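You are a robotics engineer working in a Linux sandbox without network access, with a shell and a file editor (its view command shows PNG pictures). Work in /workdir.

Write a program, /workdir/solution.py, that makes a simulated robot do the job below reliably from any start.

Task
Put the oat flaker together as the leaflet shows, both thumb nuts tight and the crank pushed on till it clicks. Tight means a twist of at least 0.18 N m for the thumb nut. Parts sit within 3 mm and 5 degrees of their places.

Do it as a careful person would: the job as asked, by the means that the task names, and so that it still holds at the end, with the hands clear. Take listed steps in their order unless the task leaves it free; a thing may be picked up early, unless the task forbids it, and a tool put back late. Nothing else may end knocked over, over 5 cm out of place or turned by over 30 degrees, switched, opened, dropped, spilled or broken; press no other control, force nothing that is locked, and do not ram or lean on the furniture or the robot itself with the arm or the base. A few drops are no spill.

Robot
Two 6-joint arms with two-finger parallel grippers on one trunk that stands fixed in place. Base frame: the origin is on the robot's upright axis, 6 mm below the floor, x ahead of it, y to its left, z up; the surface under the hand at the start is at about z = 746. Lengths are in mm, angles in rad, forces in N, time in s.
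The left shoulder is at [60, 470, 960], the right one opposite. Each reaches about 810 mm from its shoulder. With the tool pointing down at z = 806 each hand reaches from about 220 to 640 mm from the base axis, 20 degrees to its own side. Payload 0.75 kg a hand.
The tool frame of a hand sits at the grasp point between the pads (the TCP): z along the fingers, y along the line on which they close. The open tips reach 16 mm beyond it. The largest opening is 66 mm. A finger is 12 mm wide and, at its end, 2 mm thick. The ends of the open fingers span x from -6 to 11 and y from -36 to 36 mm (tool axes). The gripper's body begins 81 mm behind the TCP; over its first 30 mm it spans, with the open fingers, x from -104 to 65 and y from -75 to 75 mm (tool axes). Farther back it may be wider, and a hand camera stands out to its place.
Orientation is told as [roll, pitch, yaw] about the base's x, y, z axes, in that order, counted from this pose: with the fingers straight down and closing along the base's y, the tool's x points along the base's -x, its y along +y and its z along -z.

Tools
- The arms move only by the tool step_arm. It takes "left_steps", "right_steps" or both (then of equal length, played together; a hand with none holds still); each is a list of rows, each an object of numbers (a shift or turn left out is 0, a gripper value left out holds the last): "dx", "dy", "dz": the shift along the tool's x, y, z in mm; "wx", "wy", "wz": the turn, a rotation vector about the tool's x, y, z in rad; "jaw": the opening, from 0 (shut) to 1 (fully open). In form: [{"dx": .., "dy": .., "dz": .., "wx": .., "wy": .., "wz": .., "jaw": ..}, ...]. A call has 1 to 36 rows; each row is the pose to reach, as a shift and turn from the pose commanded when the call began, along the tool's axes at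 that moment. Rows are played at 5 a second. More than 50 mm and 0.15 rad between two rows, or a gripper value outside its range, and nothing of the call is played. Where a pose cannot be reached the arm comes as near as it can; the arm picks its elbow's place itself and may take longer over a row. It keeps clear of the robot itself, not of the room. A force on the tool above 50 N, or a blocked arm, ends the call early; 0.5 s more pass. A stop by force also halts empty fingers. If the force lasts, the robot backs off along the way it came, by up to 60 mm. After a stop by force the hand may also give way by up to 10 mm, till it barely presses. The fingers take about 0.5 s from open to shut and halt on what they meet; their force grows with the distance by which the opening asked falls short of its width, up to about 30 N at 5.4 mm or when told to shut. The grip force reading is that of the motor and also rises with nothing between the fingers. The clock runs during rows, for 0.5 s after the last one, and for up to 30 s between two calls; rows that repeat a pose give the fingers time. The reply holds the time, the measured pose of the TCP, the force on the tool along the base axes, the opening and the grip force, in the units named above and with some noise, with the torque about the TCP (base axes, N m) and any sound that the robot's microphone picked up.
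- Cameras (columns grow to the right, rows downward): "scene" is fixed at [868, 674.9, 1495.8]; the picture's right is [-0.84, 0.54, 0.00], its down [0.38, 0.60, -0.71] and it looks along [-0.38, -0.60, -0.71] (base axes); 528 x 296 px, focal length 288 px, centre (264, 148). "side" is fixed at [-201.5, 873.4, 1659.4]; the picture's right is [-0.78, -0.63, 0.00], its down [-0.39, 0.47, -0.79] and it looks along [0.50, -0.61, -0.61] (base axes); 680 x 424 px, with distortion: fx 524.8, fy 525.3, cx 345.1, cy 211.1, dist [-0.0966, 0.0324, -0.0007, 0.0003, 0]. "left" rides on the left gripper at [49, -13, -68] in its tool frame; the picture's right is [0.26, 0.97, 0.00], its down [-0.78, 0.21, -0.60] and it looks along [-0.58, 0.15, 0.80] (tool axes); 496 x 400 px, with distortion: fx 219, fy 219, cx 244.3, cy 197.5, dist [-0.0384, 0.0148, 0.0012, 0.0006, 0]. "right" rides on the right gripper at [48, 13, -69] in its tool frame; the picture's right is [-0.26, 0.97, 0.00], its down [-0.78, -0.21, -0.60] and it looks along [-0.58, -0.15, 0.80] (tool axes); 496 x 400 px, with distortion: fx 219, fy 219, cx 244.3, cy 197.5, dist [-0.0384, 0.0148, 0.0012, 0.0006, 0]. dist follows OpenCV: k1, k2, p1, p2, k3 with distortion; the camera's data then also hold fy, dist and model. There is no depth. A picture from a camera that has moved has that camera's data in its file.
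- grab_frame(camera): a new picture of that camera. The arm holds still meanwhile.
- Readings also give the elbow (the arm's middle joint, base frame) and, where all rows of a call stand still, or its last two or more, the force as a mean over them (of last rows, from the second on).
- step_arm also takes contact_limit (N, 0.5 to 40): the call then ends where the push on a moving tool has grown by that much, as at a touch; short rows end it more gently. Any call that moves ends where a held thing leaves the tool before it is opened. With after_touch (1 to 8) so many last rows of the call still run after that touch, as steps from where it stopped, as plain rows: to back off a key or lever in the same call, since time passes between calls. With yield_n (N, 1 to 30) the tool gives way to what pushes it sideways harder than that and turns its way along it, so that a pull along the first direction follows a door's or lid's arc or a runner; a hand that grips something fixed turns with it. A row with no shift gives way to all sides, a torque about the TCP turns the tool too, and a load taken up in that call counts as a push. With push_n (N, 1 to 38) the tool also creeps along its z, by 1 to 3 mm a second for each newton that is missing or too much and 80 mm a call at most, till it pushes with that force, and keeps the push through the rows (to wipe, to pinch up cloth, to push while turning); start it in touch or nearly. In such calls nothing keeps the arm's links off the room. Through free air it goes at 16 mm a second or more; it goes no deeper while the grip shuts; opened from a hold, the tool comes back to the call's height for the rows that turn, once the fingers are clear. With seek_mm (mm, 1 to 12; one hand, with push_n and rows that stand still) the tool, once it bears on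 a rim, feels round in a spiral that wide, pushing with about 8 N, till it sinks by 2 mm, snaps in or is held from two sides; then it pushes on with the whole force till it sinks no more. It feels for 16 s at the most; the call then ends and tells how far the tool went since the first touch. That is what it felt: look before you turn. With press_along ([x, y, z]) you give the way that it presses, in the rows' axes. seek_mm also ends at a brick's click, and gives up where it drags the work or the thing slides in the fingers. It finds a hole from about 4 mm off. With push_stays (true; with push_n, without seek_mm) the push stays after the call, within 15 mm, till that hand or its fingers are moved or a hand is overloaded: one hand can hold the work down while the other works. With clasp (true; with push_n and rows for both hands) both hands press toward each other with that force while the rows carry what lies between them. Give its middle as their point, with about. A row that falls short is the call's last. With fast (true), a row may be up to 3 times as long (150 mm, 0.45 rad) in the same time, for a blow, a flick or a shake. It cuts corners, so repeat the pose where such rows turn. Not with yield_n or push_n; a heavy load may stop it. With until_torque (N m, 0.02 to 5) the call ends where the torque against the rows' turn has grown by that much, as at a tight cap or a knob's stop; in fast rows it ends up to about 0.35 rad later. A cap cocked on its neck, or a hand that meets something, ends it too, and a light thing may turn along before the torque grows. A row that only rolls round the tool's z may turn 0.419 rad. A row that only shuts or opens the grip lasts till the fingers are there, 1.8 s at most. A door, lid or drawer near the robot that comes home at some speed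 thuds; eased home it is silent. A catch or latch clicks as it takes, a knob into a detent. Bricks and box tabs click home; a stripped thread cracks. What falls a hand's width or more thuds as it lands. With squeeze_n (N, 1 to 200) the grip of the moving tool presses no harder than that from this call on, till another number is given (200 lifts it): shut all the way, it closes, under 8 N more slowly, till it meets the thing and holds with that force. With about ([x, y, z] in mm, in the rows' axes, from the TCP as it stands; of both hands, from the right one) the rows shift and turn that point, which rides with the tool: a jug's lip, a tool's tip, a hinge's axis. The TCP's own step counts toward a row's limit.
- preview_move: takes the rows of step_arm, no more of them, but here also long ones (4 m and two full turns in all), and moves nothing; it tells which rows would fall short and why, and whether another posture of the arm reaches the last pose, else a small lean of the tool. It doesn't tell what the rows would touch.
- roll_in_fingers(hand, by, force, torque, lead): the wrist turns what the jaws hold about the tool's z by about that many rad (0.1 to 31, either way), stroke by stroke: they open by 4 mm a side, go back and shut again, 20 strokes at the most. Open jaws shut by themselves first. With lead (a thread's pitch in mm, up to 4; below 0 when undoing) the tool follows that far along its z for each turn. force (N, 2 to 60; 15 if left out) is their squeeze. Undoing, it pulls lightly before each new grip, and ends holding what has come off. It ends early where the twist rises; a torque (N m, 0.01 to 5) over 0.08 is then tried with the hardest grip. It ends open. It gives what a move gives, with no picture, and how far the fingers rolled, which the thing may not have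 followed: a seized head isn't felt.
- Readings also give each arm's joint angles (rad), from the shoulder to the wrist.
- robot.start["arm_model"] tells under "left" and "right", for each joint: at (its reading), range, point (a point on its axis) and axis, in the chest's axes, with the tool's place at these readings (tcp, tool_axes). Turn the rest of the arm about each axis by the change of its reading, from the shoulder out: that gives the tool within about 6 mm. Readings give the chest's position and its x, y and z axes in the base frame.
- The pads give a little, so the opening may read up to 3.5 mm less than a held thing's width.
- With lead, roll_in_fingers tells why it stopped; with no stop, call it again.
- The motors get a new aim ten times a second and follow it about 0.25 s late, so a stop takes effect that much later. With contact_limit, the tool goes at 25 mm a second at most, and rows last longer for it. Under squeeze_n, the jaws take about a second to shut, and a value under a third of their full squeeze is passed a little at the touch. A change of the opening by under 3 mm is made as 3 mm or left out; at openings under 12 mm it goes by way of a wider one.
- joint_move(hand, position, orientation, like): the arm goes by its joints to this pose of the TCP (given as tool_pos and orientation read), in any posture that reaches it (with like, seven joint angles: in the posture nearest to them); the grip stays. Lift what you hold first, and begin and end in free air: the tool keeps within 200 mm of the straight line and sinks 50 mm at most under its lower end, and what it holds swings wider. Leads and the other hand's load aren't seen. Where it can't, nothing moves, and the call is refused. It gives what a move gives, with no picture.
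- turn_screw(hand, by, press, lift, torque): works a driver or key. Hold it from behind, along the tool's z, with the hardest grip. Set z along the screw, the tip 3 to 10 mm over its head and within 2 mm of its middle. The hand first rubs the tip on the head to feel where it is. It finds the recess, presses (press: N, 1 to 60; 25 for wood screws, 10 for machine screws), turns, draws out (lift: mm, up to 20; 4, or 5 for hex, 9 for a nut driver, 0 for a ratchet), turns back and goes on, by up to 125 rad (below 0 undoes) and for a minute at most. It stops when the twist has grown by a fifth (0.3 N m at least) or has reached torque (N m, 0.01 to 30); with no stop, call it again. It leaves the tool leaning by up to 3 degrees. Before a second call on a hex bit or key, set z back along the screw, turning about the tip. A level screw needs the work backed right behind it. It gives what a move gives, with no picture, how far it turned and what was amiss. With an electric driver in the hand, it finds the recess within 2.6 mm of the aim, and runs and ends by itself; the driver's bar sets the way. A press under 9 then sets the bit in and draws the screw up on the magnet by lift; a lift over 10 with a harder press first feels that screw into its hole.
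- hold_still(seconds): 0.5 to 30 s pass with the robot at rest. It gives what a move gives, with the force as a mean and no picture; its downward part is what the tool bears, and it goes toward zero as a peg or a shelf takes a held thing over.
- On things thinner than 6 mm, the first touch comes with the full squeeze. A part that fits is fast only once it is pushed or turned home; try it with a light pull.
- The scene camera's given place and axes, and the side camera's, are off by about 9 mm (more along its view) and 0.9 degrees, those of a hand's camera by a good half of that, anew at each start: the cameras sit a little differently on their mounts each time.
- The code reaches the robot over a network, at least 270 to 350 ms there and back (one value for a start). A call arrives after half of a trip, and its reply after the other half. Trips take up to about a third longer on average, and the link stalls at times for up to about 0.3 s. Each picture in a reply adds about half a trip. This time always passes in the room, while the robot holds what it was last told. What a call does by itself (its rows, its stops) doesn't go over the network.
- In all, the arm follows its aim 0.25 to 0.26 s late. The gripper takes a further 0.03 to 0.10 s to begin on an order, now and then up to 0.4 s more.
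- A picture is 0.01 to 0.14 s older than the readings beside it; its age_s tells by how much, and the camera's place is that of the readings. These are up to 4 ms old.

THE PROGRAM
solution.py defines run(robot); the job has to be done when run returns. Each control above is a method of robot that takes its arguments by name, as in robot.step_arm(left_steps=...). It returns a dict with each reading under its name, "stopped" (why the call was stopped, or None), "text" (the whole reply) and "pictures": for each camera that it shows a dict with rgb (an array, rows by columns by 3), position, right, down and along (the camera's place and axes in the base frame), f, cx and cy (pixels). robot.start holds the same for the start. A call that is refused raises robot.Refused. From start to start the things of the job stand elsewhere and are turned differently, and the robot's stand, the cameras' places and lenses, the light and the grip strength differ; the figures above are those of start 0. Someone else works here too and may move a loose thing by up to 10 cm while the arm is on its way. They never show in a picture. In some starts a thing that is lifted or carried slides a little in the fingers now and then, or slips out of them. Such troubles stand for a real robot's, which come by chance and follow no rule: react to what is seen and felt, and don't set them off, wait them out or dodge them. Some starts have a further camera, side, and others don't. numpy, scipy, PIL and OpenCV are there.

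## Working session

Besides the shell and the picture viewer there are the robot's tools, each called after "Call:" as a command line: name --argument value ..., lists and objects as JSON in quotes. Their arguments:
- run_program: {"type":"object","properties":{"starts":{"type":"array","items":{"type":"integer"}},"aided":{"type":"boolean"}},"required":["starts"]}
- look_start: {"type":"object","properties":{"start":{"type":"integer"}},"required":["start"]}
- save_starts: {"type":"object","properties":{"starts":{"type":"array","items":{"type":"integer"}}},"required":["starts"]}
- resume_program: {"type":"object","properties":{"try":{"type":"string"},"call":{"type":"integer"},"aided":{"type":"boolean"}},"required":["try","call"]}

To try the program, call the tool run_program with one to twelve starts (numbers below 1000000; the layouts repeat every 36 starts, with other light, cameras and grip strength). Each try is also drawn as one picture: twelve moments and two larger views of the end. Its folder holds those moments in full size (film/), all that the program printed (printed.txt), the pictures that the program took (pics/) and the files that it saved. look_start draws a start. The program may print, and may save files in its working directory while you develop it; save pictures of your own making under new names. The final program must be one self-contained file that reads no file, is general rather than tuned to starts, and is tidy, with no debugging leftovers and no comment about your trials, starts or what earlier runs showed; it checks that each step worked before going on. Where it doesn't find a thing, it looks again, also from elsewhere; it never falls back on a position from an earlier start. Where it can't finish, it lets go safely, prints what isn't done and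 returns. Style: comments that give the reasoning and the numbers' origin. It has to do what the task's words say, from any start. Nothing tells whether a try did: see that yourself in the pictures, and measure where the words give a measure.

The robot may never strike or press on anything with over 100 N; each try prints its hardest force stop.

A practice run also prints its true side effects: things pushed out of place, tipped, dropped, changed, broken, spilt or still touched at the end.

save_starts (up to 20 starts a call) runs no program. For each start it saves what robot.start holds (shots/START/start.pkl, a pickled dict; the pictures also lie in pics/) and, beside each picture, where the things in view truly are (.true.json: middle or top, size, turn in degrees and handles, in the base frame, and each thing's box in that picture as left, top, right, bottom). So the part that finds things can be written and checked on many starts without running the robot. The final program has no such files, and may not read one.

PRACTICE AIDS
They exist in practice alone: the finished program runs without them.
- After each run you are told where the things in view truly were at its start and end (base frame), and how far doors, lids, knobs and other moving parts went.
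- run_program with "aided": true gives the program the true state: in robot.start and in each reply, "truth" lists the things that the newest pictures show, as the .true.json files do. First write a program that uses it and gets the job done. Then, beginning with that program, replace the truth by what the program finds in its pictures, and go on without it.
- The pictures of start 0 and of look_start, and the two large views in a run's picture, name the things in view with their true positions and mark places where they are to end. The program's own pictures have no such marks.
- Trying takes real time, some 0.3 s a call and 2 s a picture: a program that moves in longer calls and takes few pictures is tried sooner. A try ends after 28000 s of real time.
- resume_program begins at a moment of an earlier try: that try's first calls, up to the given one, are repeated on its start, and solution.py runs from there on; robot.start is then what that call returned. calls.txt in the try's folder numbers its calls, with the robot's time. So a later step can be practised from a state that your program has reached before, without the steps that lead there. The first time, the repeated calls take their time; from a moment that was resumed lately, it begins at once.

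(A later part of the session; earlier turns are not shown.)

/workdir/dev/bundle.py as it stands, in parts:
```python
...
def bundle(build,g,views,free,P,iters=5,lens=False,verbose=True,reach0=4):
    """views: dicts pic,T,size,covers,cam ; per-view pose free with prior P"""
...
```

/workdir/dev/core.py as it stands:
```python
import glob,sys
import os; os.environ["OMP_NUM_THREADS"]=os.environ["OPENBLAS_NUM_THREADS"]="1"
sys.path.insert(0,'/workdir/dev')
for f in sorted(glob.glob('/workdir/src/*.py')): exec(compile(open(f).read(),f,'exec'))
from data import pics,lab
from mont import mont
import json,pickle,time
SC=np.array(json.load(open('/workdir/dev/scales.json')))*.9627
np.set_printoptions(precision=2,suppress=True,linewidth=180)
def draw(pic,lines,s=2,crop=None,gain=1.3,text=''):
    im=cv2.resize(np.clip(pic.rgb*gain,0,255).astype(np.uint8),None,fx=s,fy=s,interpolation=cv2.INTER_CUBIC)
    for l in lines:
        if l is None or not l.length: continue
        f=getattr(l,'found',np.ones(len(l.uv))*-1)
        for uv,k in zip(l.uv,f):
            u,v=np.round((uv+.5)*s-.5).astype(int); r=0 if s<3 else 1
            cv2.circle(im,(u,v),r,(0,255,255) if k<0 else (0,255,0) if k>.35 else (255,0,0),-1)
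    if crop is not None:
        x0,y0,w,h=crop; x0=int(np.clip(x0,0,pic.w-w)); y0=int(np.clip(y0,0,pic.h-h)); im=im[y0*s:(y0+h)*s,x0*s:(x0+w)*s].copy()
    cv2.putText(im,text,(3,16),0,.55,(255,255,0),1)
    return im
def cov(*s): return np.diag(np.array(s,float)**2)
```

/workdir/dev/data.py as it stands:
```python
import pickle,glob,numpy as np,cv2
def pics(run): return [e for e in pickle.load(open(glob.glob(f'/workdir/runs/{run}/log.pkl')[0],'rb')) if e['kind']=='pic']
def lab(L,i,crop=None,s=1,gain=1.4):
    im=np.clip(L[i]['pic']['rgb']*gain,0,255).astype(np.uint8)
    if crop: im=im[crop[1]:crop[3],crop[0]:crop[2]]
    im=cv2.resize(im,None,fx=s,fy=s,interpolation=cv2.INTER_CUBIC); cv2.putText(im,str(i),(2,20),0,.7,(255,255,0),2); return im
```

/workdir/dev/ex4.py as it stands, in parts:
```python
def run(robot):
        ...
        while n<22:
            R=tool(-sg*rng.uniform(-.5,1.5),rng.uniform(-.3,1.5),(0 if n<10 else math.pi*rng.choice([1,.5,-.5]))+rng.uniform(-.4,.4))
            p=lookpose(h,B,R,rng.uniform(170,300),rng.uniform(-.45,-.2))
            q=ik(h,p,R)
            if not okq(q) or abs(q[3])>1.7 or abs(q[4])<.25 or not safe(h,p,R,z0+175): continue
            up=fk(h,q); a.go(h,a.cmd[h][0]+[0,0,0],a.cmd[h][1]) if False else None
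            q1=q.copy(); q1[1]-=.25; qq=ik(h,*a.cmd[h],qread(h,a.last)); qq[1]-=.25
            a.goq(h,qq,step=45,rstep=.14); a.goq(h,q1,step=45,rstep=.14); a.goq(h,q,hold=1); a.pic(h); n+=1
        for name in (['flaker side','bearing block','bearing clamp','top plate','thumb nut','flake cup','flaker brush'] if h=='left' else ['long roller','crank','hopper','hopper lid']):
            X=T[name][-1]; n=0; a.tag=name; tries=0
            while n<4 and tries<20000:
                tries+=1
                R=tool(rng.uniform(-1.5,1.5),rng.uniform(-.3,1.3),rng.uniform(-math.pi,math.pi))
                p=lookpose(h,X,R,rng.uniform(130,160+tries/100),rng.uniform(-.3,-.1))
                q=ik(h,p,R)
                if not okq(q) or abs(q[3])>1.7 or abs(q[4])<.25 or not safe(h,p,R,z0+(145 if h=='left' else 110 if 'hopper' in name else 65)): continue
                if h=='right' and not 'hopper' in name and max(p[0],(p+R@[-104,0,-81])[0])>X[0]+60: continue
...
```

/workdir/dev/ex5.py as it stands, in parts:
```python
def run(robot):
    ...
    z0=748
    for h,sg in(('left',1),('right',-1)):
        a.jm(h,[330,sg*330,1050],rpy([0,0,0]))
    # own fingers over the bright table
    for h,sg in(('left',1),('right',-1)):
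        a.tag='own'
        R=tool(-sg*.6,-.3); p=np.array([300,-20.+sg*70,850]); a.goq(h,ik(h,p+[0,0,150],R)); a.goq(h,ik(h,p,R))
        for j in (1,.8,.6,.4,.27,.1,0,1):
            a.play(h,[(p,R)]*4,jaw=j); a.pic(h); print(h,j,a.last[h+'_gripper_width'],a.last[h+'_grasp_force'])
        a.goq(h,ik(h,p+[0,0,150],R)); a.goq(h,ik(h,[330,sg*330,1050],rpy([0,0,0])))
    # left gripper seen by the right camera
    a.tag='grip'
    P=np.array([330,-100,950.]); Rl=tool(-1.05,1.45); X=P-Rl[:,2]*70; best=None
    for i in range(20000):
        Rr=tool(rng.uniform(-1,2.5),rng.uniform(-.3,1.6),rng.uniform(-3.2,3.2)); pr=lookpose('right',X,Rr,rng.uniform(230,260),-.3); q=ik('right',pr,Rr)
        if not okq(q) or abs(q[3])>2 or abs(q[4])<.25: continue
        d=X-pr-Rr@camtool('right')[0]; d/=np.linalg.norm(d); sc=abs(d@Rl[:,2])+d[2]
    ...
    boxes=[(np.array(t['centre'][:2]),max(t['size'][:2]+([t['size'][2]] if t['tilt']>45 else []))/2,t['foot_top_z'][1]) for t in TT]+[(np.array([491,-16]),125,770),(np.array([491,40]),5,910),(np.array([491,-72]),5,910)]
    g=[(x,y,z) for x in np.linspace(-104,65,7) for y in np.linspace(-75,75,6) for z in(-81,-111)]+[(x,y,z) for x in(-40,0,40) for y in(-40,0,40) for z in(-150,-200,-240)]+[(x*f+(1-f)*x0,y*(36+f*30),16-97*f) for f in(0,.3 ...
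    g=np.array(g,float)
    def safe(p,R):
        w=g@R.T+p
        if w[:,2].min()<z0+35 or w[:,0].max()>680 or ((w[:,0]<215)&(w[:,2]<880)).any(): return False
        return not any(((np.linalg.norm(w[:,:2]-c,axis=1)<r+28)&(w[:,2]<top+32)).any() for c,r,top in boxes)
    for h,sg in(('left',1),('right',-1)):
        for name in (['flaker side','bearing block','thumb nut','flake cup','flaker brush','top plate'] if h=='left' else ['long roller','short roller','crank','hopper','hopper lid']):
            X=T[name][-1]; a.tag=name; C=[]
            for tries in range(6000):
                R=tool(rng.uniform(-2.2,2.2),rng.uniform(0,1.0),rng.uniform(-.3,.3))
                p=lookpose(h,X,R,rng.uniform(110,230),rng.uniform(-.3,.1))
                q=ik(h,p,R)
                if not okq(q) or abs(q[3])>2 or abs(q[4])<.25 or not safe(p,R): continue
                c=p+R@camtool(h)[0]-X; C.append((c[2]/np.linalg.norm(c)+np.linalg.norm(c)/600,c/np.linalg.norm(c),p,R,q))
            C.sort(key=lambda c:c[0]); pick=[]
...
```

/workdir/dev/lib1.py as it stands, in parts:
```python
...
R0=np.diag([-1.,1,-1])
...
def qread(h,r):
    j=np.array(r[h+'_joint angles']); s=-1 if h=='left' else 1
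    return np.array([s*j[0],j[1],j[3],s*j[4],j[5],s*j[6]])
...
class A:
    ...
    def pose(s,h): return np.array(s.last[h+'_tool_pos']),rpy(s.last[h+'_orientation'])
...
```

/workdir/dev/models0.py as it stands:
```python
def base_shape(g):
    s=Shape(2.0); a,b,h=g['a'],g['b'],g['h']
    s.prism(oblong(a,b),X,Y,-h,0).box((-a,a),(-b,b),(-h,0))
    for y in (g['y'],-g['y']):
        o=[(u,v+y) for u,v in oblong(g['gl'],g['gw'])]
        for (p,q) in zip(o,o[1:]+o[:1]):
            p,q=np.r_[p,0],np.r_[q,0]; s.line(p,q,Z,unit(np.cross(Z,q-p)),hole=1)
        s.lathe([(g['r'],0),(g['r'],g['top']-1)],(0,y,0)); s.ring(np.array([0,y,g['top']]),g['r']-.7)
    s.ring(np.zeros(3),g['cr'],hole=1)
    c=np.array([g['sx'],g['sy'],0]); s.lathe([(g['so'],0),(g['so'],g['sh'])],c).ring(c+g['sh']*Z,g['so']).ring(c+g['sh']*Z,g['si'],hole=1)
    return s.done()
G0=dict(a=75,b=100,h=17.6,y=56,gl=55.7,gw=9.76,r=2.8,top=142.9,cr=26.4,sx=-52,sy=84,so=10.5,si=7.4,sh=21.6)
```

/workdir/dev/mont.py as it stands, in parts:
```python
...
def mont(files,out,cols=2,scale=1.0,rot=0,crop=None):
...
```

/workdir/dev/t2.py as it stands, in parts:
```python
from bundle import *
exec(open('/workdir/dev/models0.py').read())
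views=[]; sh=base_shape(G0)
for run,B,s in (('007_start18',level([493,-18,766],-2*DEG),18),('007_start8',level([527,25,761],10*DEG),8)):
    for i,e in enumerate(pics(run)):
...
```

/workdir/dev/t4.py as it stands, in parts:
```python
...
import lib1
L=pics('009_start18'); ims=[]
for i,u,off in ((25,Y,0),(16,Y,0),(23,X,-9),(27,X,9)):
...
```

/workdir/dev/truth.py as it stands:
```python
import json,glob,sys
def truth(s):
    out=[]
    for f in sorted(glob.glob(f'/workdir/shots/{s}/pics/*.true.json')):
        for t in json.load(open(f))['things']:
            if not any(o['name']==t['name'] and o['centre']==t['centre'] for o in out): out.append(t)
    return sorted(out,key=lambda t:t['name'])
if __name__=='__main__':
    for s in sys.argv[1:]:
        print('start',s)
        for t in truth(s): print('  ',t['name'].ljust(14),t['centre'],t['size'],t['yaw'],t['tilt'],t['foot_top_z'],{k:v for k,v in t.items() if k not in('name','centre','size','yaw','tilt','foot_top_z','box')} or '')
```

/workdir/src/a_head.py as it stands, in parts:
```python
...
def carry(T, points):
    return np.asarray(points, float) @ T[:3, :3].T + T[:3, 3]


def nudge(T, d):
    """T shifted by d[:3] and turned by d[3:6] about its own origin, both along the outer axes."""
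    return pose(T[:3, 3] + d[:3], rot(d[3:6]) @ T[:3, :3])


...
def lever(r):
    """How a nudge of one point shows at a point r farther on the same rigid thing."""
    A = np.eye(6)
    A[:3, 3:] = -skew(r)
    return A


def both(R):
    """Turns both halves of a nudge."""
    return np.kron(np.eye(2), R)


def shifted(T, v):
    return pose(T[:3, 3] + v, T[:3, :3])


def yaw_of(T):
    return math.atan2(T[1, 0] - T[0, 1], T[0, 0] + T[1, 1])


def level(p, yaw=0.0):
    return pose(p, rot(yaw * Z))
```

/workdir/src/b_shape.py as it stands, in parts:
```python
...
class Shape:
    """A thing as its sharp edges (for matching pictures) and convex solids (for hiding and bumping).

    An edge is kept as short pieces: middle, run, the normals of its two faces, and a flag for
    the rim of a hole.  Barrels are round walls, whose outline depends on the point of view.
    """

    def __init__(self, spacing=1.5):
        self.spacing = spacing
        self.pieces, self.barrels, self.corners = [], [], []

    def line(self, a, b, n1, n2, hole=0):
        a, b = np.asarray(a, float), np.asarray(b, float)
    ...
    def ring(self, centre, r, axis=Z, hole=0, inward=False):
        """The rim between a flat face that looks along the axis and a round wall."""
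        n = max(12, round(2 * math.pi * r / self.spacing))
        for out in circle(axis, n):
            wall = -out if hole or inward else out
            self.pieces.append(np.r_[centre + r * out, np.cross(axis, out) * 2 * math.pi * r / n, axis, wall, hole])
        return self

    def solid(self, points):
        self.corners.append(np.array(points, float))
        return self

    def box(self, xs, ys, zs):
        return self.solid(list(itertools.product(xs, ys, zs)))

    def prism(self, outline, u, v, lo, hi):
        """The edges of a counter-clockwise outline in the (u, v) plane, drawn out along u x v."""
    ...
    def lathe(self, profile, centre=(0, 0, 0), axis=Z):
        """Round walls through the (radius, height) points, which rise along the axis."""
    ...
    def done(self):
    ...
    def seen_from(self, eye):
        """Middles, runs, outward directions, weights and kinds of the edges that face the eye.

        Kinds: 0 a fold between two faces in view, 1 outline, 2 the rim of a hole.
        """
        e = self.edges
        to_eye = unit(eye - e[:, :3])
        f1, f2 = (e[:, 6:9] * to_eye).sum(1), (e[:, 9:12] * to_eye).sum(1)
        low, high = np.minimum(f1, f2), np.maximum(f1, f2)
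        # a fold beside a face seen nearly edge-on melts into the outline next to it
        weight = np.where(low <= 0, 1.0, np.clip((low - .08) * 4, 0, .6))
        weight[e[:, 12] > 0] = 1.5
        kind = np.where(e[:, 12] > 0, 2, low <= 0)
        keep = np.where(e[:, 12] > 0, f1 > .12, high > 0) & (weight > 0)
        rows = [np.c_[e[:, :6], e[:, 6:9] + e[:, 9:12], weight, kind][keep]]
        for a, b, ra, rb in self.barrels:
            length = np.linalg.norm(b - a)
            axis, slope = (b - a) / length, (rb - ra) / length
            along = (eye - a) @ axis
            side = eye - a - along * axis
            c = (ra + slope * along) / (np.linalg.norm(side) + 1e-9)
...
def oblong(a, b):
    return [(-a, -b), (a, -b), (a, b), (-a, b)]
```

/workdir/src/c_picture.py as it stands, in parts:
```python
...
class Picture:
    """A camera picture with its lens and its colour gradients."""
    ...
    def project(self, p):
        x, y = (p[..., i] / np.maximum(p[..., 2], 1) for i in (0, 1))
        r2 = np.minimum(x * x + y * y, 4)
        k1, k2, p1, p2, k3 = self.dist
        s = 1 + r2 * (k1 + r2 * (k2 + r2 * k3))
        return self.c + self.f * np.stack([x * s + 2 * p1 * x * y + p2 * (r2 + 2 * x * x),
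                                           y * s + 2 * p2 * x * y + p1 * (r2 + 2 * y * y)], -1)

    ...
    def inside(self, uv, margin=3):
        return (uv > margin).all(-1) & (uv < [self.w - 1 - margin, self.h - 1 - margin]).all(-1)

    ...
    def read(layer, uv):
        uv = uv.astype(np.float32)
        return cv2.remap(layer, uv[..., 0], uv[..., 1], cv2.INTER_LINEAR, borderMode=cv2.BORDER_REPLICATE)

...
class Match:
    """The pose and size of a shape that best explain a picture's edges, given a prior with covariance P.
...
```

View /workdir/dev/m.png

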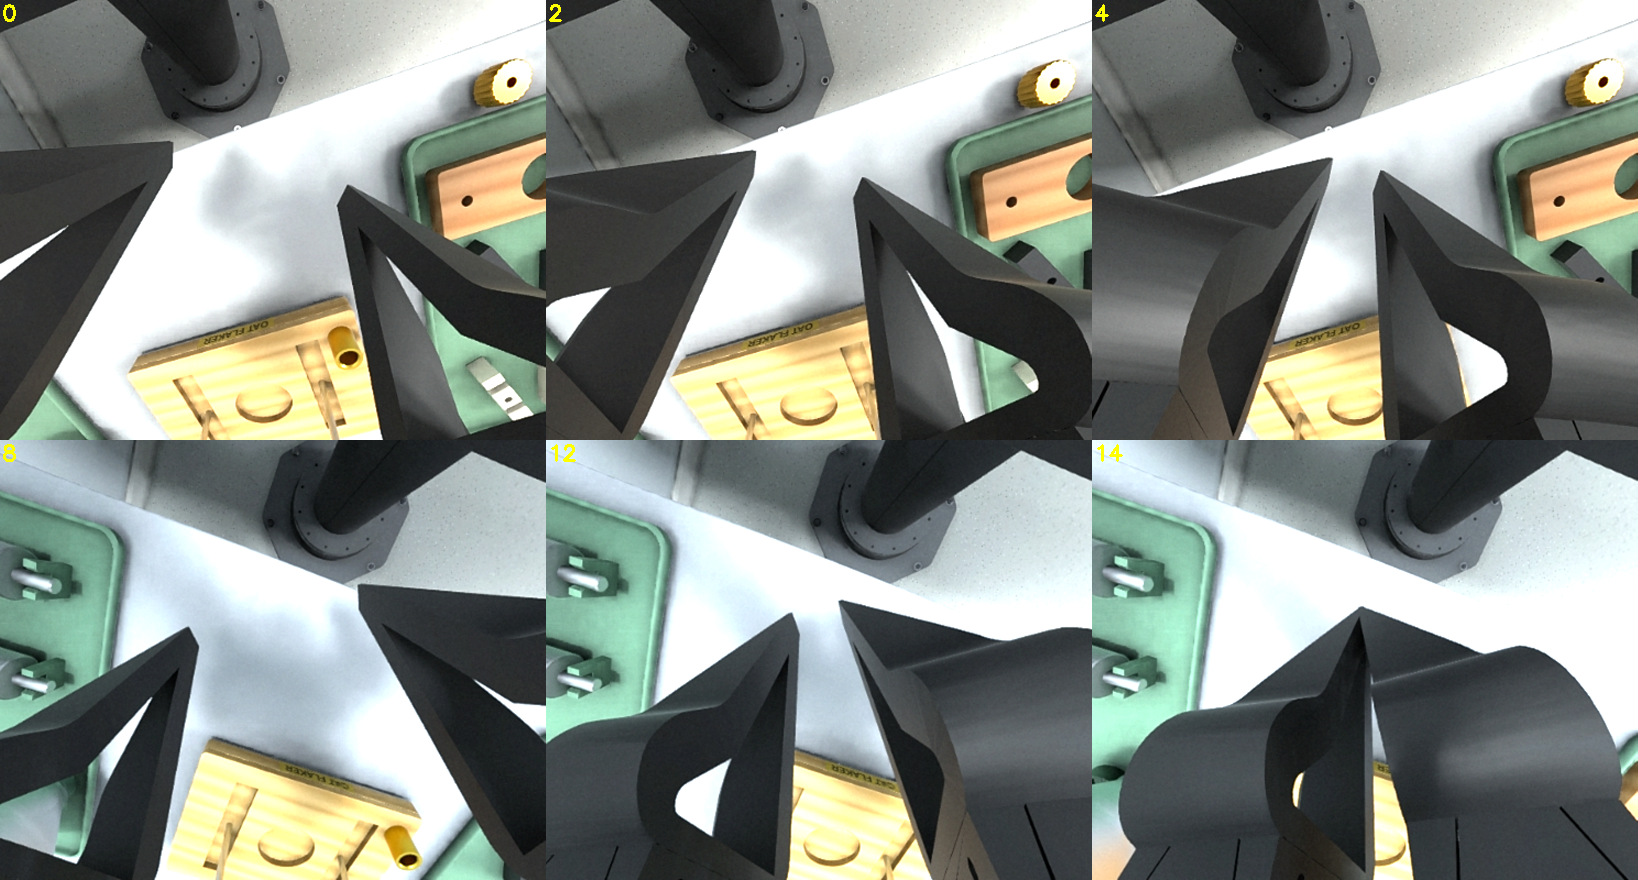

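```bash
cd /workdir; cat > src/d_links.py <<'E'
# ---------------------------------------------------------------- the arms' geometry

# Link lengths and joint ranges as robot.start["arm_model"] gives them.  The joints are waist,
# shoulder, elbow, forearm roll, wrist pitch and tool roll, all signed as on the right arm.
SHOULDER = {"left": np.array([60., 470, 960]), "right": np.array([60., -470, 960])}
UPPER_ARM, FOREARM, HAND = np.array([59.55, 0, 300]), 300.0, 199.7
LOWEST = np.array([-3.05, -1.81, .04, -3.05, -1.83, -3.05])
HIGHEST = np.array([3.05, 1.22, 3.10, 3.05, 2.19, 3.05])
FINGERS_DOWN = np.diag([-1., 1, -1])
TOOL_IN_WRIST = np.array([[0, 0, 1.], [0, 1, 0], [-1, 0, 0]])
# Where the hand cameras' pictures say they sit in the tool frame.
MOUNT = {"left": pose([48.85, -11.85, -69.35], rot([-.5435, -.418, 1.2634])),
         "right": pose([47.17, 13.45, -69.8], rot([-.4485, -.5817, 1.7585]))}


def chain(hand, q):
    """The tool's pose, and each joint's axis and a point on it."""
    waist = rot(q[0] * Z)
    elbow = SHOULDER[hand] + waist @ rot(q[1] * Y) @ UPPER_ARM
    fore = waist @ rot((q[1] + q[2] - math.pi / 2) * Y)
    wrist = elbow + FOREARM * fore[:, 0]
    rolled = fore @ rot(q[3] * X)
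    last = rolled @ rot(q[4] * Y) @ rot(q[5] * X)
    axes = np.array([Z, waist[:, 1], waist[:, 1], fore[:, 0], rolled[:, 1], last[:, 0]])
    points = np.array([SHOULDER[hand], SHOULDER[hand], elbow, wrist, wrist, wrist])
    return pose(wrist + HAND * last[:, 0], last @ TOOL_IN_WRIST), axes, points


def tool_at(hand, q):
    return chain(hand, q)[0]


def jacobian(hand, q):
    T, axes, points = chain(hand, q)
    return np.r_[np.cross(axes, T[:3, 3] - points).T, axes.T]


def joints_for(hand, T):
    """Joint angles for one pose or many, elbow up and wrist pitched down; NaN where out of reach."""
    T = np.asarray(T)
    w = T[..., :3, 3] - HAND * T[..., :3, 2] - SHOULDER[hand]
    upper, lean = np.linalg.norm(UPPER_ARM), math.atan2(UPPER_ARM[0], UPPER_ARM[2])
    c = ((w * w).sum(-1) - upper ** 2 - FOREARM ** 2) / (2 * upper * FOREARM)
    bend = np.arccos(np.where(np.abs(c) <= 1, c, np.nan))
    waist = np.arctan2(w[..., 1], w[..., 0])
    shoulder = (np.arctan2(np.hypot(w[..., 0], w[..., 1]), w[..., 2]) - lean
                - np.arctan2(FOREARM * np.sin(bend), upper + FOREARM * np.cos(bend)))
    dip = shoulder + bend + lean - math.pi / 2
    fore = np.stack([np.cos(waist) * np.cos(dip), np.sin(waist) * np.cos(dip), -np.sin(dip)], -1)
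    side = np.stack([-np.sin(waist), np.cos(waist), 0 * waist], -1)
    M = np.stack([fore, side, np.cross(fore, side)], -2) @ T[..., :3, :3] @ TOOL_IN_WRIST.T
    return np.stack([waist, shoulder, bend + lean, np.arctan2(M[..., 1, 0], -M[..., 2, 0]),
                     np.arccos(np.clip(M[..., 0, 0], -1, 1)), np.arctan2(M[..., 0, 1], M[..., 0, 2])], -1)


def weight_torques(hand, q, load=0.0):
    """The torque (N m) of the links' weight and a held load (kg) about each joint.

    The masses are rough ones for an arm of this class; only the proportions matter,
    as the give per N m is estimated.
    """
    T, axes, points = chain(hand, q)
    masses = [(.8, (points[1] + points[2]) / 2, 2), (.85, (points[2] + points[3]) / 2, 3),
              (.75, points[3] + 90 * T[:3, 2], 5), (load, T[:3, 3], 5)]
    torque = np.zeros(6)
    for mass, centre, last in masses:
        torque[:last] += (np.cross(centre - points, -.00981 * mass * Z) * axes).sum(1)[:last]
    return torque


def leaning(heading, tilt, roll=0.0):
    """The tool's axes when its fingers point down and, by `tilt`, toward the heading."""
    return rot(heading * Z) @ rot(-tilt * Y) @ FINGERS_DOWN @ rot(roll * Z)


E
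cat > src/f_belief.py <<'E'
# ---------------------------------------------------------------- what the robot knows

class Body:
    """A thing in the room.  T is its pose in the base frame or, while held, in that hand's tool frame."""

    def __init__(self, kind, T):
        self.kind, self.T, self.hand, self.fitted = kind, T, None, False
        self.shape = SHAPES[kind]


class Belief:
    """A Kalman filter over the arms' errors, the kit's size and the poses of all things.

    The readings are off by up to 30 mm at the fingers, but nearly all of that is a fixed zero
    error of each joint, plus its give under load and the camera's seat on the hand.  What is
    left ("play") is about 1.5 mrad a joint and changes as the arm travels.
    """

    PLAY = .0015
    # what a match can't tell better, however long its edges: blur and the shape's own error
    FLOOR = np.diag(np.array([.12, .12, .3, .0015, .0015, .001, .002]) ** 2)

    def __init__(self):
        self.slots, self.x, self.P, self.bodies = {}, np.zeros(0), np.zeros((0, 0)), []
        self.q = {hand: np.zeros(6) for hand in HANDS}
        self.jaws = dict.fromkeys(HANDS, 66.0)
        for hand in HANDS:
            self.open(("zero", hand), [.025, .025, .025, .04, .03, .04])
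            self.open(("give", hand), [0, .001, .002, .004, .004, 0])
            self.open(("play", hand), [self.PLAY] * 6)
            self.open(("seat", hand), [4, 4, 4, .009, .009, .009])
        self.open("size", [.03])
        self.x[self.slots["size"]] = .96
        self.first = self.P.copy()

    def open(self, key, spread):
        """Starts an unknown anew, free of all that was known of it."""
        if key not in self.slots:
            n = len(self.x)
            self.slots[key] = slice(n, n + len(spread))
            self.x, self.P = np.pad(self.x, (0, len(spread))), np.pad(self.P, (0, len(spread)))
        s = self.slots[key]
        self.P[s], self.P[:, s] = 0, 0
        self.P[s, s] = np.diag(np.square(spread))

    def add(self, body, spread):
        if body not in self.bodies:
            self.bodies.append(body)
        self.open(body, spread)
        return body

    def loosen(self, key, spread):
        s = self.slots[key]
        self.P[s, s] += np.diag(np.square(spread))

    def __getitem__(self, key):
        return self.x[self.slots[key]]

    @property
    def size(self):
        return self["size"][0]

    def held(self, hand):
        return next((body for body in self.bodies if body.hand == hand), None)

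    def moved(self, hand, q):
        """Takes new joint readings; the play is forgotten over about half a radian of travel."""
        keep, s = math.exp(-np.linalg.norm(q - self.q[hand]) / .5), self.slots["play", hand]
        self.x[s] *= keep
        self.P[s] *= keep
        self.P[:, s] *= keep
        self.loosen(("play", hand), [self.PLAY * math.sqrt(1 - keep * keep)] * 6)
        self.q[hand] = q

    def torques(self, hand, q):
        return weight_torques(hand, q, MASS[self.held(hand).kind] if self.held(hand) else 0)

    def error(self, hand, q):
        """The true joint angles less the read ones."""
        return self["zero", hand] + self["play", hand] + self["give", hand] * self.torques(hand, q)

    def rows(self, *terms):
        H = np.zeros((len(terms[0][1]), len(self.x)))
        for key, block in terms:
            H[:, self.slots[key]] += block
        return H

    def tool(self, hand):
        return tool_at(hand, self.q[hand] + self.error(hand, self.q[hand]))

    def camera(self, hand):
        return self.tool(hand) @ nudge(MOUNT[hand], self["seat", hand])

    def where(self, body):
        return self.tool(body.hand) @ body.T if body.hand else body.T

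    def tool_rows(self, hand):
        """How the tool's pose changes with the unknowns."""
        q = self.q[hand]
        J = jacobian(hand, q + self.error(hand, q))
        return self.rows((("zero", hand), J), (("play", hand), J), (("give", hand), J * self.torques(hand, q)))

    def riding_rows(self, hand, point, key=None):
        """The same for a point that rides on the tool and has an unknown nudge of its own there."""
        T = self.tool(hand)
        H = lever(point - T[:3, 3]) @ self.tool_rows(hand)
        return H if key is None else H + self.rows((key, both(T[:3, :3])))

    def body_rows(self, body):
        if body.hand:
            return self.riding_rows(body.hand, self.where(body)[:3, 3], body)
        return self.rows((body, np.eye(6)))

    def sight(self, hand, T, rows, sized=True):
        """A pose as that hand's camera has it, and how it and the size change with the unknowns."""
        C = self.camera(hand)
        H = rows - lever(T[:3, 3] - C[:3, 3]) @ self.riding_rows(hand, C[:3, 3], ("seat", hand))
        return inv(C) @ T, np.r_[both(C[:3, :3].T) @ H, self.rows(("size", np.eye(1) * sized))]

    def learn(self, H, info, pull):
        """Takes in a measurement of H x, given as inverse covariance and gradient at the present mean."""
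        PH = self.P @ H.T
        gain = PH @ np.linalg.inv(np.eye(len(H)) + info @ H @ PH)
        self.x += gain @ pull
        self.P -= gain @ info @ PH.T
        self.P = (self.P + self.P.T) / 2
        for body in self.bodies:
            body.T = nudge(body.T, self[body])
            self.x[self.slots[body]] = 0

    def accept(self, match, M, H, size):
        """Takes in a match of something that was expected at M with that size."""
        damp = np.linalg.inv(np.eye(7) + match.info @ self.FLOOR)
        miss = np.r_[gap(match.T, M), match.size - size]
        self.learn(H, damp @ match.info, damp @ (match.info @ miss + match.pull))

    def hand_over(self, body, hand, spread):
        """Lets a body ride on that hand, or with None stand in the room, with some new doubt."""
        T, H = self.where(body), self.body_rows(body)
        if hand:
            tool = self.tool(hand)
            T, H = inv(tool) @ T, both(tool[:3, :3].T) @ (H - self.riding_rows(hand, T[:3, 3]))
        F = np.eye(len(self.x))
        F[self.slots[body]] = H
        body.T, body.hand, self.P = T, hand, F @ self.P @ F.T
        self.loosen(body, spread)

    def covers(self, hand, but=None):
        """All that may hide something from that hand's camera, in the camera's frame."""
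        back = inv(self.camera(hand))
        found = [(b.shape, back @ self.where(b), self.size, 1.0) for b in self.bodies if b is not but]
        for other in HANDS:
            T = back @ self.tool(other)
            found += [(FINGER, T @ finger_pose(sign, self.jaws[other]), 1, .6 if other == hand else 2.5)
                      for sign in (1, -1)]
            if other != hand:
                found.append((PALM, T, 1, 4))
        return found

    def match(self, hand, pic, body, extra=None, tries=4):
        """Looks for a body near where it is expected; `extra` is further doubt about its pose."""
        M, H = self.sight(hand, self.where(body), self.body_rows(body))
        P = H @ self.P @ H.T + self.FLOOR
        if extra is not None:
            R = both(self.camera(hand)[:3, :3].T)
            P[:6, :6] += R @ np.diag(np.square(extra)) @ R.T
        return Match(pic, body.shape, M, self.size, P, self.covers(hand, body), tries)

    def take(self, hand, body, match):
        self.accept(match, *self.sight(hand, self.where(body), self.body_rows(body)), self.size)


E
cat > dev/models1.py <<'E'
def side_shape(g):
    s=Shape(2.0); a,b,h,sd,p,c,cz=g['a'],g['b'],g['h'],g['saddle'],g['p'],g['c'],g['cz']
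    half=[(a,0),(a,h-g['oz']),(a-g['o'],h),(p+c,h),(p,h-cz),(p,sd)]
    s.prism(half+[(-u,v) for u,v in half[::-1]],X,Z,-b,b).box((-a,a),(-b,b),(0,sd))
    for sg in(1,-1): s.solid([(sg*u,y,v) for u,v in [(a,sd)]+half[1:] for y in(-b,b)])
    return s.ring(sd*Z,g['r'],hole=1).done()
def block_shape(g):
    s=Shape(1.2); a,b,h,x,w,f,c,cz=g['a'],g['b'],g['h'],g['x'],g['w'],g['floor'],g['c'],g['cz']
    half=[(a,0),(a,h),(x+w+c,h),(x+w,h-cz),(x+w,f),(x-w,f),(x-w,h-cz),(x-w-c,h)]
    s.prism(half+[(-u,v) for u,v in half[::-1]],X,Z,-b,b).box((-a,a),(-b,b),(0,f)).box((w-x+c,x-w-c),(-b,b),(0,h))
    for sg in(1,-1): s.box((sg*a,sg*(x+w+c)),(-b,b),(0,h))
    return s.ring(h*Z,g['r'],hole=1).done()
def clamp_shape(g):
    a,b,h=g['a'],g['b'],g['h']
    return Shape(1.2).prism(oblong(a,b),X,Y,0,h).box((-a,a),(-b,b),(0,h)).ring(h*Z,g['r'],hole=1).done()
def plate_shape(g):
    a,b,h=g['a'],g['b'],g['h']
    s=Shape(1.5).prism(oblong(a,b),X,Y,0,h).box((-a,a),(-b,b),(0,h)).ring(h*Z,g['R'],hole=2)
    return s.ring(h*Z+g['y']*Y,g['r'],hole=1).ring(h*Z-g['y']*Y,g['r'],hole=1).done()
def nut_shape(g):
    R,h=g['R'],g['h']
    return Shape(1.0).lathe([(R,0),(R,h)]).ring(0*Z,R,-Z).ring(h*Z,R).ring(h*Z,g['r'],hole=1).done()
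def cup_shape(g):
    return Shape(1.5).lathe([(g['R0'],0),(g['R1'],g['h'])]).ring(0*Z,g['R0'],-Z).ring(g['h']*Z,g['R1']).ring(g['h']*Z,g['r'],hole=2).done()
def brush_shape(g):
    s=Shape(1.5).lathe([(g['r0'],g['z0']),(g['r1'],g['z1'])]).lathe([(g['r2'],g['z1']),(g['r2'],g['z2'])]).lathe([(g['r3'],g['z2']),(g['r4'],g['h'])])
    return s.ring(g['h']*Z,g['r4']).ring(g['z2']*Z,g['r2'],Z,hole=2).done()
def roller_shape(g):
    R,l,r=g['R'],g['l'],g['r']; s=Shape(1.5).lathe([(R,-l),(R,l)],axis=Y).lathe([(r,l),(r,g['e'])],axis=Y).lathe([(r,-g['long']),(r,-l)],axis=Y)
    return s.ring(l*Y,R,Y).ring(-l*Y,R,-Y).ring(g['e']*Y,r,Y).ring(-g['long']*Y,r,-Y).done()
def crank_shape(g):
    R,l,t,w,d,H,e=g['R'],g['l'],g['t'],g['w'],g['d'],g['H'],g['e']; y=g['y']
    s=Shape(1.2).lathe([(R,-l),(R,0)],axis=Y).ring(0*Y,R,Y).ring(-l*Y,R,-Y)
    s.prism([(-w,-g['end']),(w,-g['end']),(w,-R),(-w,-R)],X,Z,y,y+t).box((-w,w),(-y-t,-y),(-g['end'],0))
    c=-d*Z; s.lathe([(H,-e),(H,-g['e0'])],c,Y).ring(c-e*Y,H-1,-Y)
    return s.done()
def hopper_shape(g):
    h=g['h']; s=Shape(2.0).lathe([(g['r0'],0),(g['r0'],g['z1']),(g['R'],g['z2']),(g['R'],h)])
    return s.ring(h*Z,g['R']).ring(h*Z,g['ri'],hole=1).done()
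def lid_shape(g):
    R,z0,z1,r,h=g['R'],g['z0'],g['z1'],g['r'],g['h']
    s=Shape(1.5).lathe([(R,z0),(R,z1)]).ring(z0*Z,R,-Z).ring(z1*Z,R).lathe([(r,z1),(r,h)]).ring(h*Z,r)
    return s.done()
BUILD=dict(side=side_shape,block=block_shape,clamp=clamp_shape,plate=plate_shape,nut=nut_shape,cup=cup_shape,brush=brush_shape,long=roller_shape,short=roller_shape,crank=crank_shape,hopper=hopper_shape,lid=lid_shape)
G=dict(side=dict(a=55,b=9,h=115,saddle=85,p=37.3,c=3,cz=4,o=2,oz=2,r=3.6),
 block=dict(a=36.5,b=9,h=20,x=17.8,w=5.5,floor=9,c=2,cz=3,r=3.6),clamp=dict(a=36.5,b=9,h=16,r=3.6),plate=dict(a=27,b=75,h=14,R=15,y=56,r=3.6),
 nut=dict(R=12.8,h=18,r=3),cup=dict(R0=25,R1=27.5,h=52,r=25),brush=dict(r0=6,z0=22,r1=6.5,z1=75,r2=7,z2=88,r3=7,r4=9,h=116),
 long=dict(R=17,l=44,r=5,e=68,long=92),short=dict(R=17,l=44,r=5,e=68,long=68),
 crank=dict(R=10,l=24,t=4,w=7,y=19,d=72,H=11,e=66,e0=24,end=80),hopper=dict(r0=14,z1=15,R=48,z2=65,h=86,ri=45),lid=dict(R=50,z0=8,z1=16,r=10,h=38))
E
python - <<'E'
s=open('/workdir/src/b_shape.py').read()
s=s.replace("""a flag for
    the rim of a hole.""","""a flag for
    the rim of a hole (1 if it is darker inside, 2 if it may be either).""")
s=s.replace("Kinds: 0 a fold between two faces in view, 1 outline, 2 the rim of a hole.","Kinds: 0 a fold between two faces in view, 1 outline, 2 and 3 the rims of holes.")
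s=s.replace("kind = np.where(e[:, 12] > 0, 2, low <= 0)","kind = np.where(e[:, 12] > 0, 1 + e[:, 12], low <= 0)")
open('/workdir/src/b_shape.py','w').write(s)
E
cat > src/e_parts.py <<'E'
def finger_pose(sign, opening):
    return pose(sign * opening / 2 * Y, np.diag([1., sign, 1]))
FINGER = Shape().solid([(-3,0,16),(7,0,16),(-3,2,16),(7,2,16),(-26,5,-40),(22,5,-40),(-26,28,-40),(22,28,-40),(14,18,-20)]).solid([(x,y,z) for x,z in [(-26,-38),(22,-36),(30,-42),(33,-50),(30,-57),(21,-80),(-21,-80),(-29,-54)] for y in (5,29)]).done()
PALM = Shape().box((-22,22),(-76,76),(-107,-79)).box((-35,35),(-34,34),(-230,-107)).box((-120,-35),(-23,23),(-146,-98)).box((20,65),(-24,24),(-95,-71)).done()
SHAPES = {}
MASS = {}
E
cat > dev/t5.py <<'E'
from core import *
import lib1
from truth import truth
exec(open('/workdir/dev/models0.py').read())
SHAPES['base']=base_shape(G0)
def setq(B,e,p):
    h=e['h']; B.moved(h,joints_for(h,p.told@inv(MOUNT[h]))); B.jaws[h]=e['r'][h+'_gripper_width']
    o=HANDS[1-HANDS.index(h)]; B.q[o]=lib1.qread(o,e['r'])
out={}
for run,B0,s in (('007_start18',level([493,-18,766],-2*DEG),18),('007_start8',level([527,25,761],10*DEG),8)):
    B=Belief(); base=B.add(Body('base',B0),[15,15,10,.001,.001,.1]); L=[e for e in pics(run) if e['tag']=='base']; P0=B.P.copy()
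    L=[e for pair in zip(L[:22],L[22:]) for e in pair]
    for rep in range(2):
        B.P=P0.copy()
        for e in L:
            p=Picture(e['pic']); setq(B,e,p); M0=inv(B.camera(e['h']))@base.T; m=B.match(e['h'],p,base); B.take(e['h'],base,m)
            if rep==0 and s==18: print(e['h'],'share %.2f sur %.1f'%(m.share,m.surprise),gap(m.T,M0)*[1,1,1,1e3,1e3,1e3])
        print(s,'size',B.size,SC[s],base.T[:3,3],yaw_of(base.T)/DEG)
        for h in HANDS: print(h,B['zero',h]*1e3,B['give',h]*1e3,B['seat',h]*[1,1,1,1e3,1e3,1e3],np.sqrt(np.diag(B.P))[B.slots['seat',h]]*[1,1,1,1e3,1e3,1e3])
    out[s]=(B.x.copy(),B.P.copy(),base.T)
pickle.dump(out,open('/workdir/dev/cal.pkl','wb'))
E
OMP_NUM_THREADS=1 python dev/t5.py
```

```text
left share 0.72 sur 1.8 [  8.83   1.31 -13.52  -4.61  52.79  29.12]
right share 0.67 sur 2.3 [ -5.2   16.16   0.19 -36.12 -57.23 -14.54]
left share 0.75 sur 2.3 [ -8.93 -11.34   3.08  -1.64  -8.29   7.16]
right share 0.64 sur 2.4 [ 2.1  -3.27  1.4  -3.68  5.43  2.41]
left share 0.81 sur 1.6 [ 0.4   1.88 -0.62  3.74  1.02 -0.91]
right share 0.79 sur 0.5 [-0.04  0.18 -0.07 -0.56  0.44  1.44]
left share 0.78 sur 1.0 [ 0.29  1.29  0.05 -1.2   1.75 -0.02]
right share 0.72 sur 1.4 [-0.93  1.31 -0.86 -1.66 -5.07 -2.55]
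left share 0.75 sur 0.9 [ 0.29  0.81 -0.05 -2.63  0.43  0.77]
right share 0.77 sur 1.5 [-0.35  0.44  0.17  2.25 -0.95  1.2 ]
left share 0.80 sur 0.6 [-0.07 -0.19  0.11 -0.9   0.56 -0.13]
right share 0.76 sur 0.6 [ 0.17  0.04 -0.05 -0.12  1.18  0.42]
left share 0.75 sur 0.8 [ 0.46  0.18  0.07 -1.07 -0.62 -0.16]
right share 0.74 sur 1.0 [ 0.11  0.09 -0.5   1.47 -0.69 -0.68]
left share 0.71 sur 1.0 [-0.22 -0.7   0.73  0.8   0.49 -0.03]
right share 0.76 sur 0.9 [-0.07  0.31  0.05  0.86  0.91  0.9 ]
left share 0.78 sur 0.5 [ 0.18 -0.6  -0.04  0.71  0.4   0.84]
right share 0.71 sur 1.1 [-0.07  0.43  0.1  -1.77  0.5  -0.63]
left share 0.73 sur 1.0 [-0.43  0.34  0.01 -1.75 -1.64 -0.23]
right share 0.73 sur 2.0 [ 0.46 -0.58 -0.75  4.78 -1.78  0.49]
left share 0.82 sur 2.8 [-1.09 -1.09 -0.87  7.06 -8.8  -5.84]
right share 0.76 sur 3.1 [-0.38  0.51 -0.91  4.97  9.9   4.77]
left share 0.76 sur 1.1 [-0.05  0.09  0.57 -1.92 -1.39 -0.98]
right share 0.81 sur 1.5 [ 0.1   0.06 -0.7   0.72 -2.17 -0.86]
left share 0.83 sur 0.9 [ 0.52  0.09 -0.39  1.58  0.51  0.75]
right share 0.78 sur 0.8 [-0.22 -0.07 -0.6   2.44 -0.16  0.17]
left share 0.73 sur 1.5 [-0.4  -0.89 -0.17 -0.13 -1.27  1.42]
right share 0.75 sur 1.4 [-0.32  0.19 -0.24  2.82  0.13 -0.19]
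left share 0.81 sur 1.4 [-0.61 -0.55 -0.47  2.84 -0.58 -1.89]
right share 0.77 sur 1.5 [ 0.06 -0.3  -0.12 -1.75  0.61  2.86]
left share 0.79 sur 1.1 [ 0.66 -0.41 -0.34  1.1   2.04  0.62]
right share 0.81 sur 0.8 [-0.6  -0.18 -0.4   0.3   0.12 -0.1 ]
left share 0.77 sur 1.2 [-0.66 -1.07 -0.59  2.68 -1.27 -1.  ]
right share 0.76 sur 0.8 [-0.22 -0.12 -0.46  1.25 -0.61  0.03]
left share 0.82 sur 1.1 [ 0.6   0.94 -0.13 -0.79 -0.08  1.04]
right share 0.76 sur 1.4 [ 0.44 -0.07 -0.42  1.94 -0.43  0.16]
left share 0.75 sur 0.7 [ 0.35  0.31  0.42 -1.26  0.72  0.91]
right share 0.69 sur 1.6 [-0.16 -0.25 -0.05 -0.93  2.72 -2.65]
left share 0.78 sur 0.7 [-0.59  0.17  0.35 -1.21 -0.51 -1.38]
right share 0.71 sur 1.5 [-0.52  0.06 -0.22  1.86  1.73 -0.63]
left share 0.74 sur 1.7 [-1.05 -1.17  0.26  2.75 -1.53 -2.42]
right share 0.79 sur 2.0 [-0.28 -0.06 -0.41 -3.56 -0.61  0.78]
left share 0.76 sur 1.3 [ 0.17 -1.1  -0.25  1.1   1.32  0.25]
right share 0.73 sur 0.6 [ 0.08 -0.37 -0.08 -0.07 -0.62  0.94]
18 size 0.9933961149562982 0.9996646851469614 [491.17 -16.36 775.57] -0.31052701487971385
left [ 19.09 -16.74   4.88 -64.47   6.25  15.52] [0.   0.25 0.4  0.61 0.35 0.  ] [-4.51  3.29  3.59 -5.51 -2.06  0.92] [0.39 0.44 1.36 0.58 0.61 8.71]
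right [-27.67 -14.71   4.62  63.28  24.38 -45.82] [ 0.    0.51  0.19 -4.21  1.13  0.  ] [-0.73 -3.84  1.91 -3.9  -9.17 -1.68] [0.41 0.45 1.26 0.58 0.62 8.71]
18 size 0.9915797448421846 0.9996646851469614 [491.89 -16.22 775.82] -0.3167061731008678
left [ 19.43 -17.29   3.66 -63.09   6.2   15.67] [0.   0.31 0.58 0.81 0.45 0.  ] [-4.66  3.32  4.22 -5.48 -2.12  1.01] [0.4  0.43 1.36 0.58 0.61 8.74]
right [-27.86 -14.88   3.31  62.41  23.82 -45.74] [ 0.    0.57  0.24 -6.49  1.81  0.  ] [-0.89 -3.89  2.47 -3.78 -9.17 -1.81] [0.41 0.45 1.26 0.58 0.62 8.73]
8 size 0.9458294620843372 0.9451269029543253 [534.07  27.32 766.72] 10.028776015853776
left [-16.14   8.03 -10.51  43.28  -9.33  17.25] [ 0.    0.04 -0.32  2.9   0.72  0.  ] [  0.5    1.2   -3.86  -2.12 -13.77   0.57] [0.45 0.48 1.47 0.63 0.65 8.72]
right [  9.37   9.88  -5.19 -29.36 -18.24   3.77] [ 0.   -0.13 -0.25 -1.48  0.5   0.  ] [-2.01  0.72  8.11 -6.39 -1.4  -0.3 ] [0.42 0.46 1.4  0.64 0.63 8.73]
8 size 0.943924861508629 0.9451269029543253 [533.85  27.45 766.35] 10.039754676813342
left [-16.07   8.87 -10.27  43.08  -9.33  17.26] [ 0.    0.   -0.33  4.48  1.08  0.  ] [  0.36   1.24  -3.4   -2.06 -13.86   0.45] [0.45 0.48 1.47 0.63 0.65 8.73]
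right [  9.36  10.53  -4.6  -28.46 -18.4    3.55] [ 0.   -0.23 -0.3  -1.67  1.15  0.  ] [-2.17  0.69  8.9  -6.39 -1.42 -0.35] [0.42 0.45 1.4  0.64 0.63 8.73]
```

```bash
cd /workdir; cat > dev/fitparts.py <<'E'
from bundle import *
import lib1
from truth import truth
exec(open('/workdir/dev/models0.py').read()); exec(open('/workdir/dev/models1.py').read())
if os.path.exists('/workdir/dev/G.json'):
    for k,v in json.load(open('/workdir/dev/G.json')).items(): G[k].update({a:b for a,b in v.items() if a in G[k]})
for k in G: SHAPES[k]=BUILD[k](G[k])
SHAPES['base']=base_shape(G0)
KIND={'flaker side':'side','bearing block':'block','bearing clamp':'clamp','top plate':'plate','thumb nut':'nut','flake cup':'cup','flaker brush':'brush','long roller':'long','short roller':'short','crank':'crank','hopper':'hopper','hopper lid':'lid'}
def true_pose(t,k):
    kind=KIND[t['name']]; c=np.array(t['centre'],float); y=t['yaw']*DEG; h=t['size'][2]
    if kind in('side','block','clamp','plate'): return level(c-h/2*Z,y+math.pi/2)
    if kind in('long','short'):
        T=level(c,y+math.pi); return T@pose([0,12*k if kind=='long' else 0,0])
    if kind=='crank': return level(c,y)@pose([-37*k,33*k,0],rot(-math.pi/2*Y))
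    return level(c-h/2*Z,0)
def setq(B,e,p):
    h=e['h']; q=joints_for(h,p.told@inv(MOUNT[h])); r=lib1.qread(h,e['r'])
    if np.abs(q-r).max()>.5: q=q+[0,0,0,-math.copysign(math.pi,q[3]),-2*q[4],-math.copysign(math.pi,q[5])]
    B.q[h]=q; B.jaws[h]=e['r'][h+'_gripper_width']
    o=HANDS[1-HANDS.index(h)]; B.q[o]=lib1.qread(o,e['r'])
CAL=pickle.load(open('/workdir/dev/cal.pkl','rb'))
def world(s):
    B=Belief(); B.x[:]=CAL[s][0][:len(B.x)]; B.x[B.slots['size']]=SC[s]
    for h in HANDS: B.x[B.slots['play',h]]=0
    B.add(Body('base',CAL[s][2]),[1]*6); dz=CAL[s][2][2,3]-17.8*SC[s]-(min(t['foot_top_z'][0] for t in truth(s) if t['name']=='flaker side')-5)
    for t in truth(s): B.add(Body(KIND[t['name']],shifted(true_pose(t,SC[s]),dz*Z*.7)),[1]*6).truth=t
    return B
def views_of(kind,runs=(('007_start18',18),('009_start18',18),('007_start8',8)),far=270,minshare=.4):
    out=[]
    for run,s in runs:
        B=world(s)
        for i,e in enumerate(pics(run)):
            if e['tag']=='grip': continue
            p=Picture(e['pic']); setq(B,e,p); h=e['h']
            for b in B.bodies:
                if b.kind!=kind: continue
                M=inv(B.camera(h))@b.T; c=carry(M,b.shape.middle)
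                if c[2]<30 or np.linalg.norm(c)>far or not p.inside(p.project(c),10): continue
                cv=B.covers(h,b); P=cov(3,3,3,.015,.015,.015,1e-4); m=Match(p,b.shape,M,SC[s],P,cv)
                if m.share>minshare and m.seen>.6: out.append(dict(pic=p,T=m.T,size=SC[s],cam=(s,h),covers=cv,m=m,name=f'{s}:{run[:3]}:{i}',body=b,q=B.q[h].copy(),start=s,h=h,tag=e['tag']))
                p.maps={}
    return out
def show(views,n=12,px=400,cols=4,out='/workdir/dev/m.png'):
    ims=[]
    for v in views[:n]:
        l=v['m'].line; lo,hi=l.uv.min(0)-8,l.uv.max(0)+8; w=int(min(max(hi-lo),399)); c=(lo+hi)/2; s=max(1,int(round(px/w)))
        im=draw(v['pic'],[l],s,(c[0]-w/2,c[1]-w/2,w,w),1.5); im=cv2.resize(im,(px,px),interpolation=cv2.INTER_AREA); cv2.putText(im,v['name']+' %.2f'%v['m'].share,(3,16),0,.5,(255,255,0),1); ims.append(im)
    if out: mont(ims,out,cols)
    return ims
def save(): json.dump({k:{a:round(float(b),2) for a,b in v.items()} for k,v in G.items()},open('/workdir/dev/G.json','w'))
if __name__=='__main__':
    ims=[]
    for arg in sys.argv[1:]:
        kind,fixed=(arg.split(':')+[''])[:2]; V=views_of(kind,minshare=.3); print(kind,len(V),end=' ')
        G[kind]=bundle(BUILD[kind],G[kind],V,[k for k in G[kind] if k not in fixed.split(',')],cov(2,2,2,.01,.01,.01,1e-5),iters=5)
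        V.sort(key=lambda v:-v['m'].length); pick=[v for v in V if ':009' in v['name']][:2]; pick+=[v for v in V if ':007' in v['name']][:4-len(pick)]
        ims+=show(pick,out=None)
    mont(ims,'/workdir/dev/m.png',4); save()
E
OMP_NUM_THREADS=1 python dev/fitparts.py side block clamp plate
```

```text
side 41 share 0.716 rms 0.346 n 41 a=55.31(0.09) b=8.99(0.02) h=115.77(0.18) saddle=85.85(0.15) p=37.06(0.07) c=3.00(3.16) cz=4.00(3.16) o=3.64(0.09) oz=6.71(0.32) r=3.61(0.04)
block 31 share 0.708 rms 0.378 n 31 a=36.64(0.08) b=9.05(0.03) h=19.32(0.10) x=17.52(0.05) w=5.37(0.07) floor=8.69(0.13) c=0.78(0.09) cz=8.65(1.69) r=3.52(0.05)
clamp 59 share 0.812 rms 0.217 n 59 a=36.43(0.06) b=8.99(0.02) h=15.72(0.07) r=3.57(0.03)
plate 23 share 0.864 rms 0.246 n 23 a=26.78(0.05) b=74.55(0.14) h=14.11(0.10) R=16.77(0.04) y=55.74(0.12) r=3.77(0.04)
```

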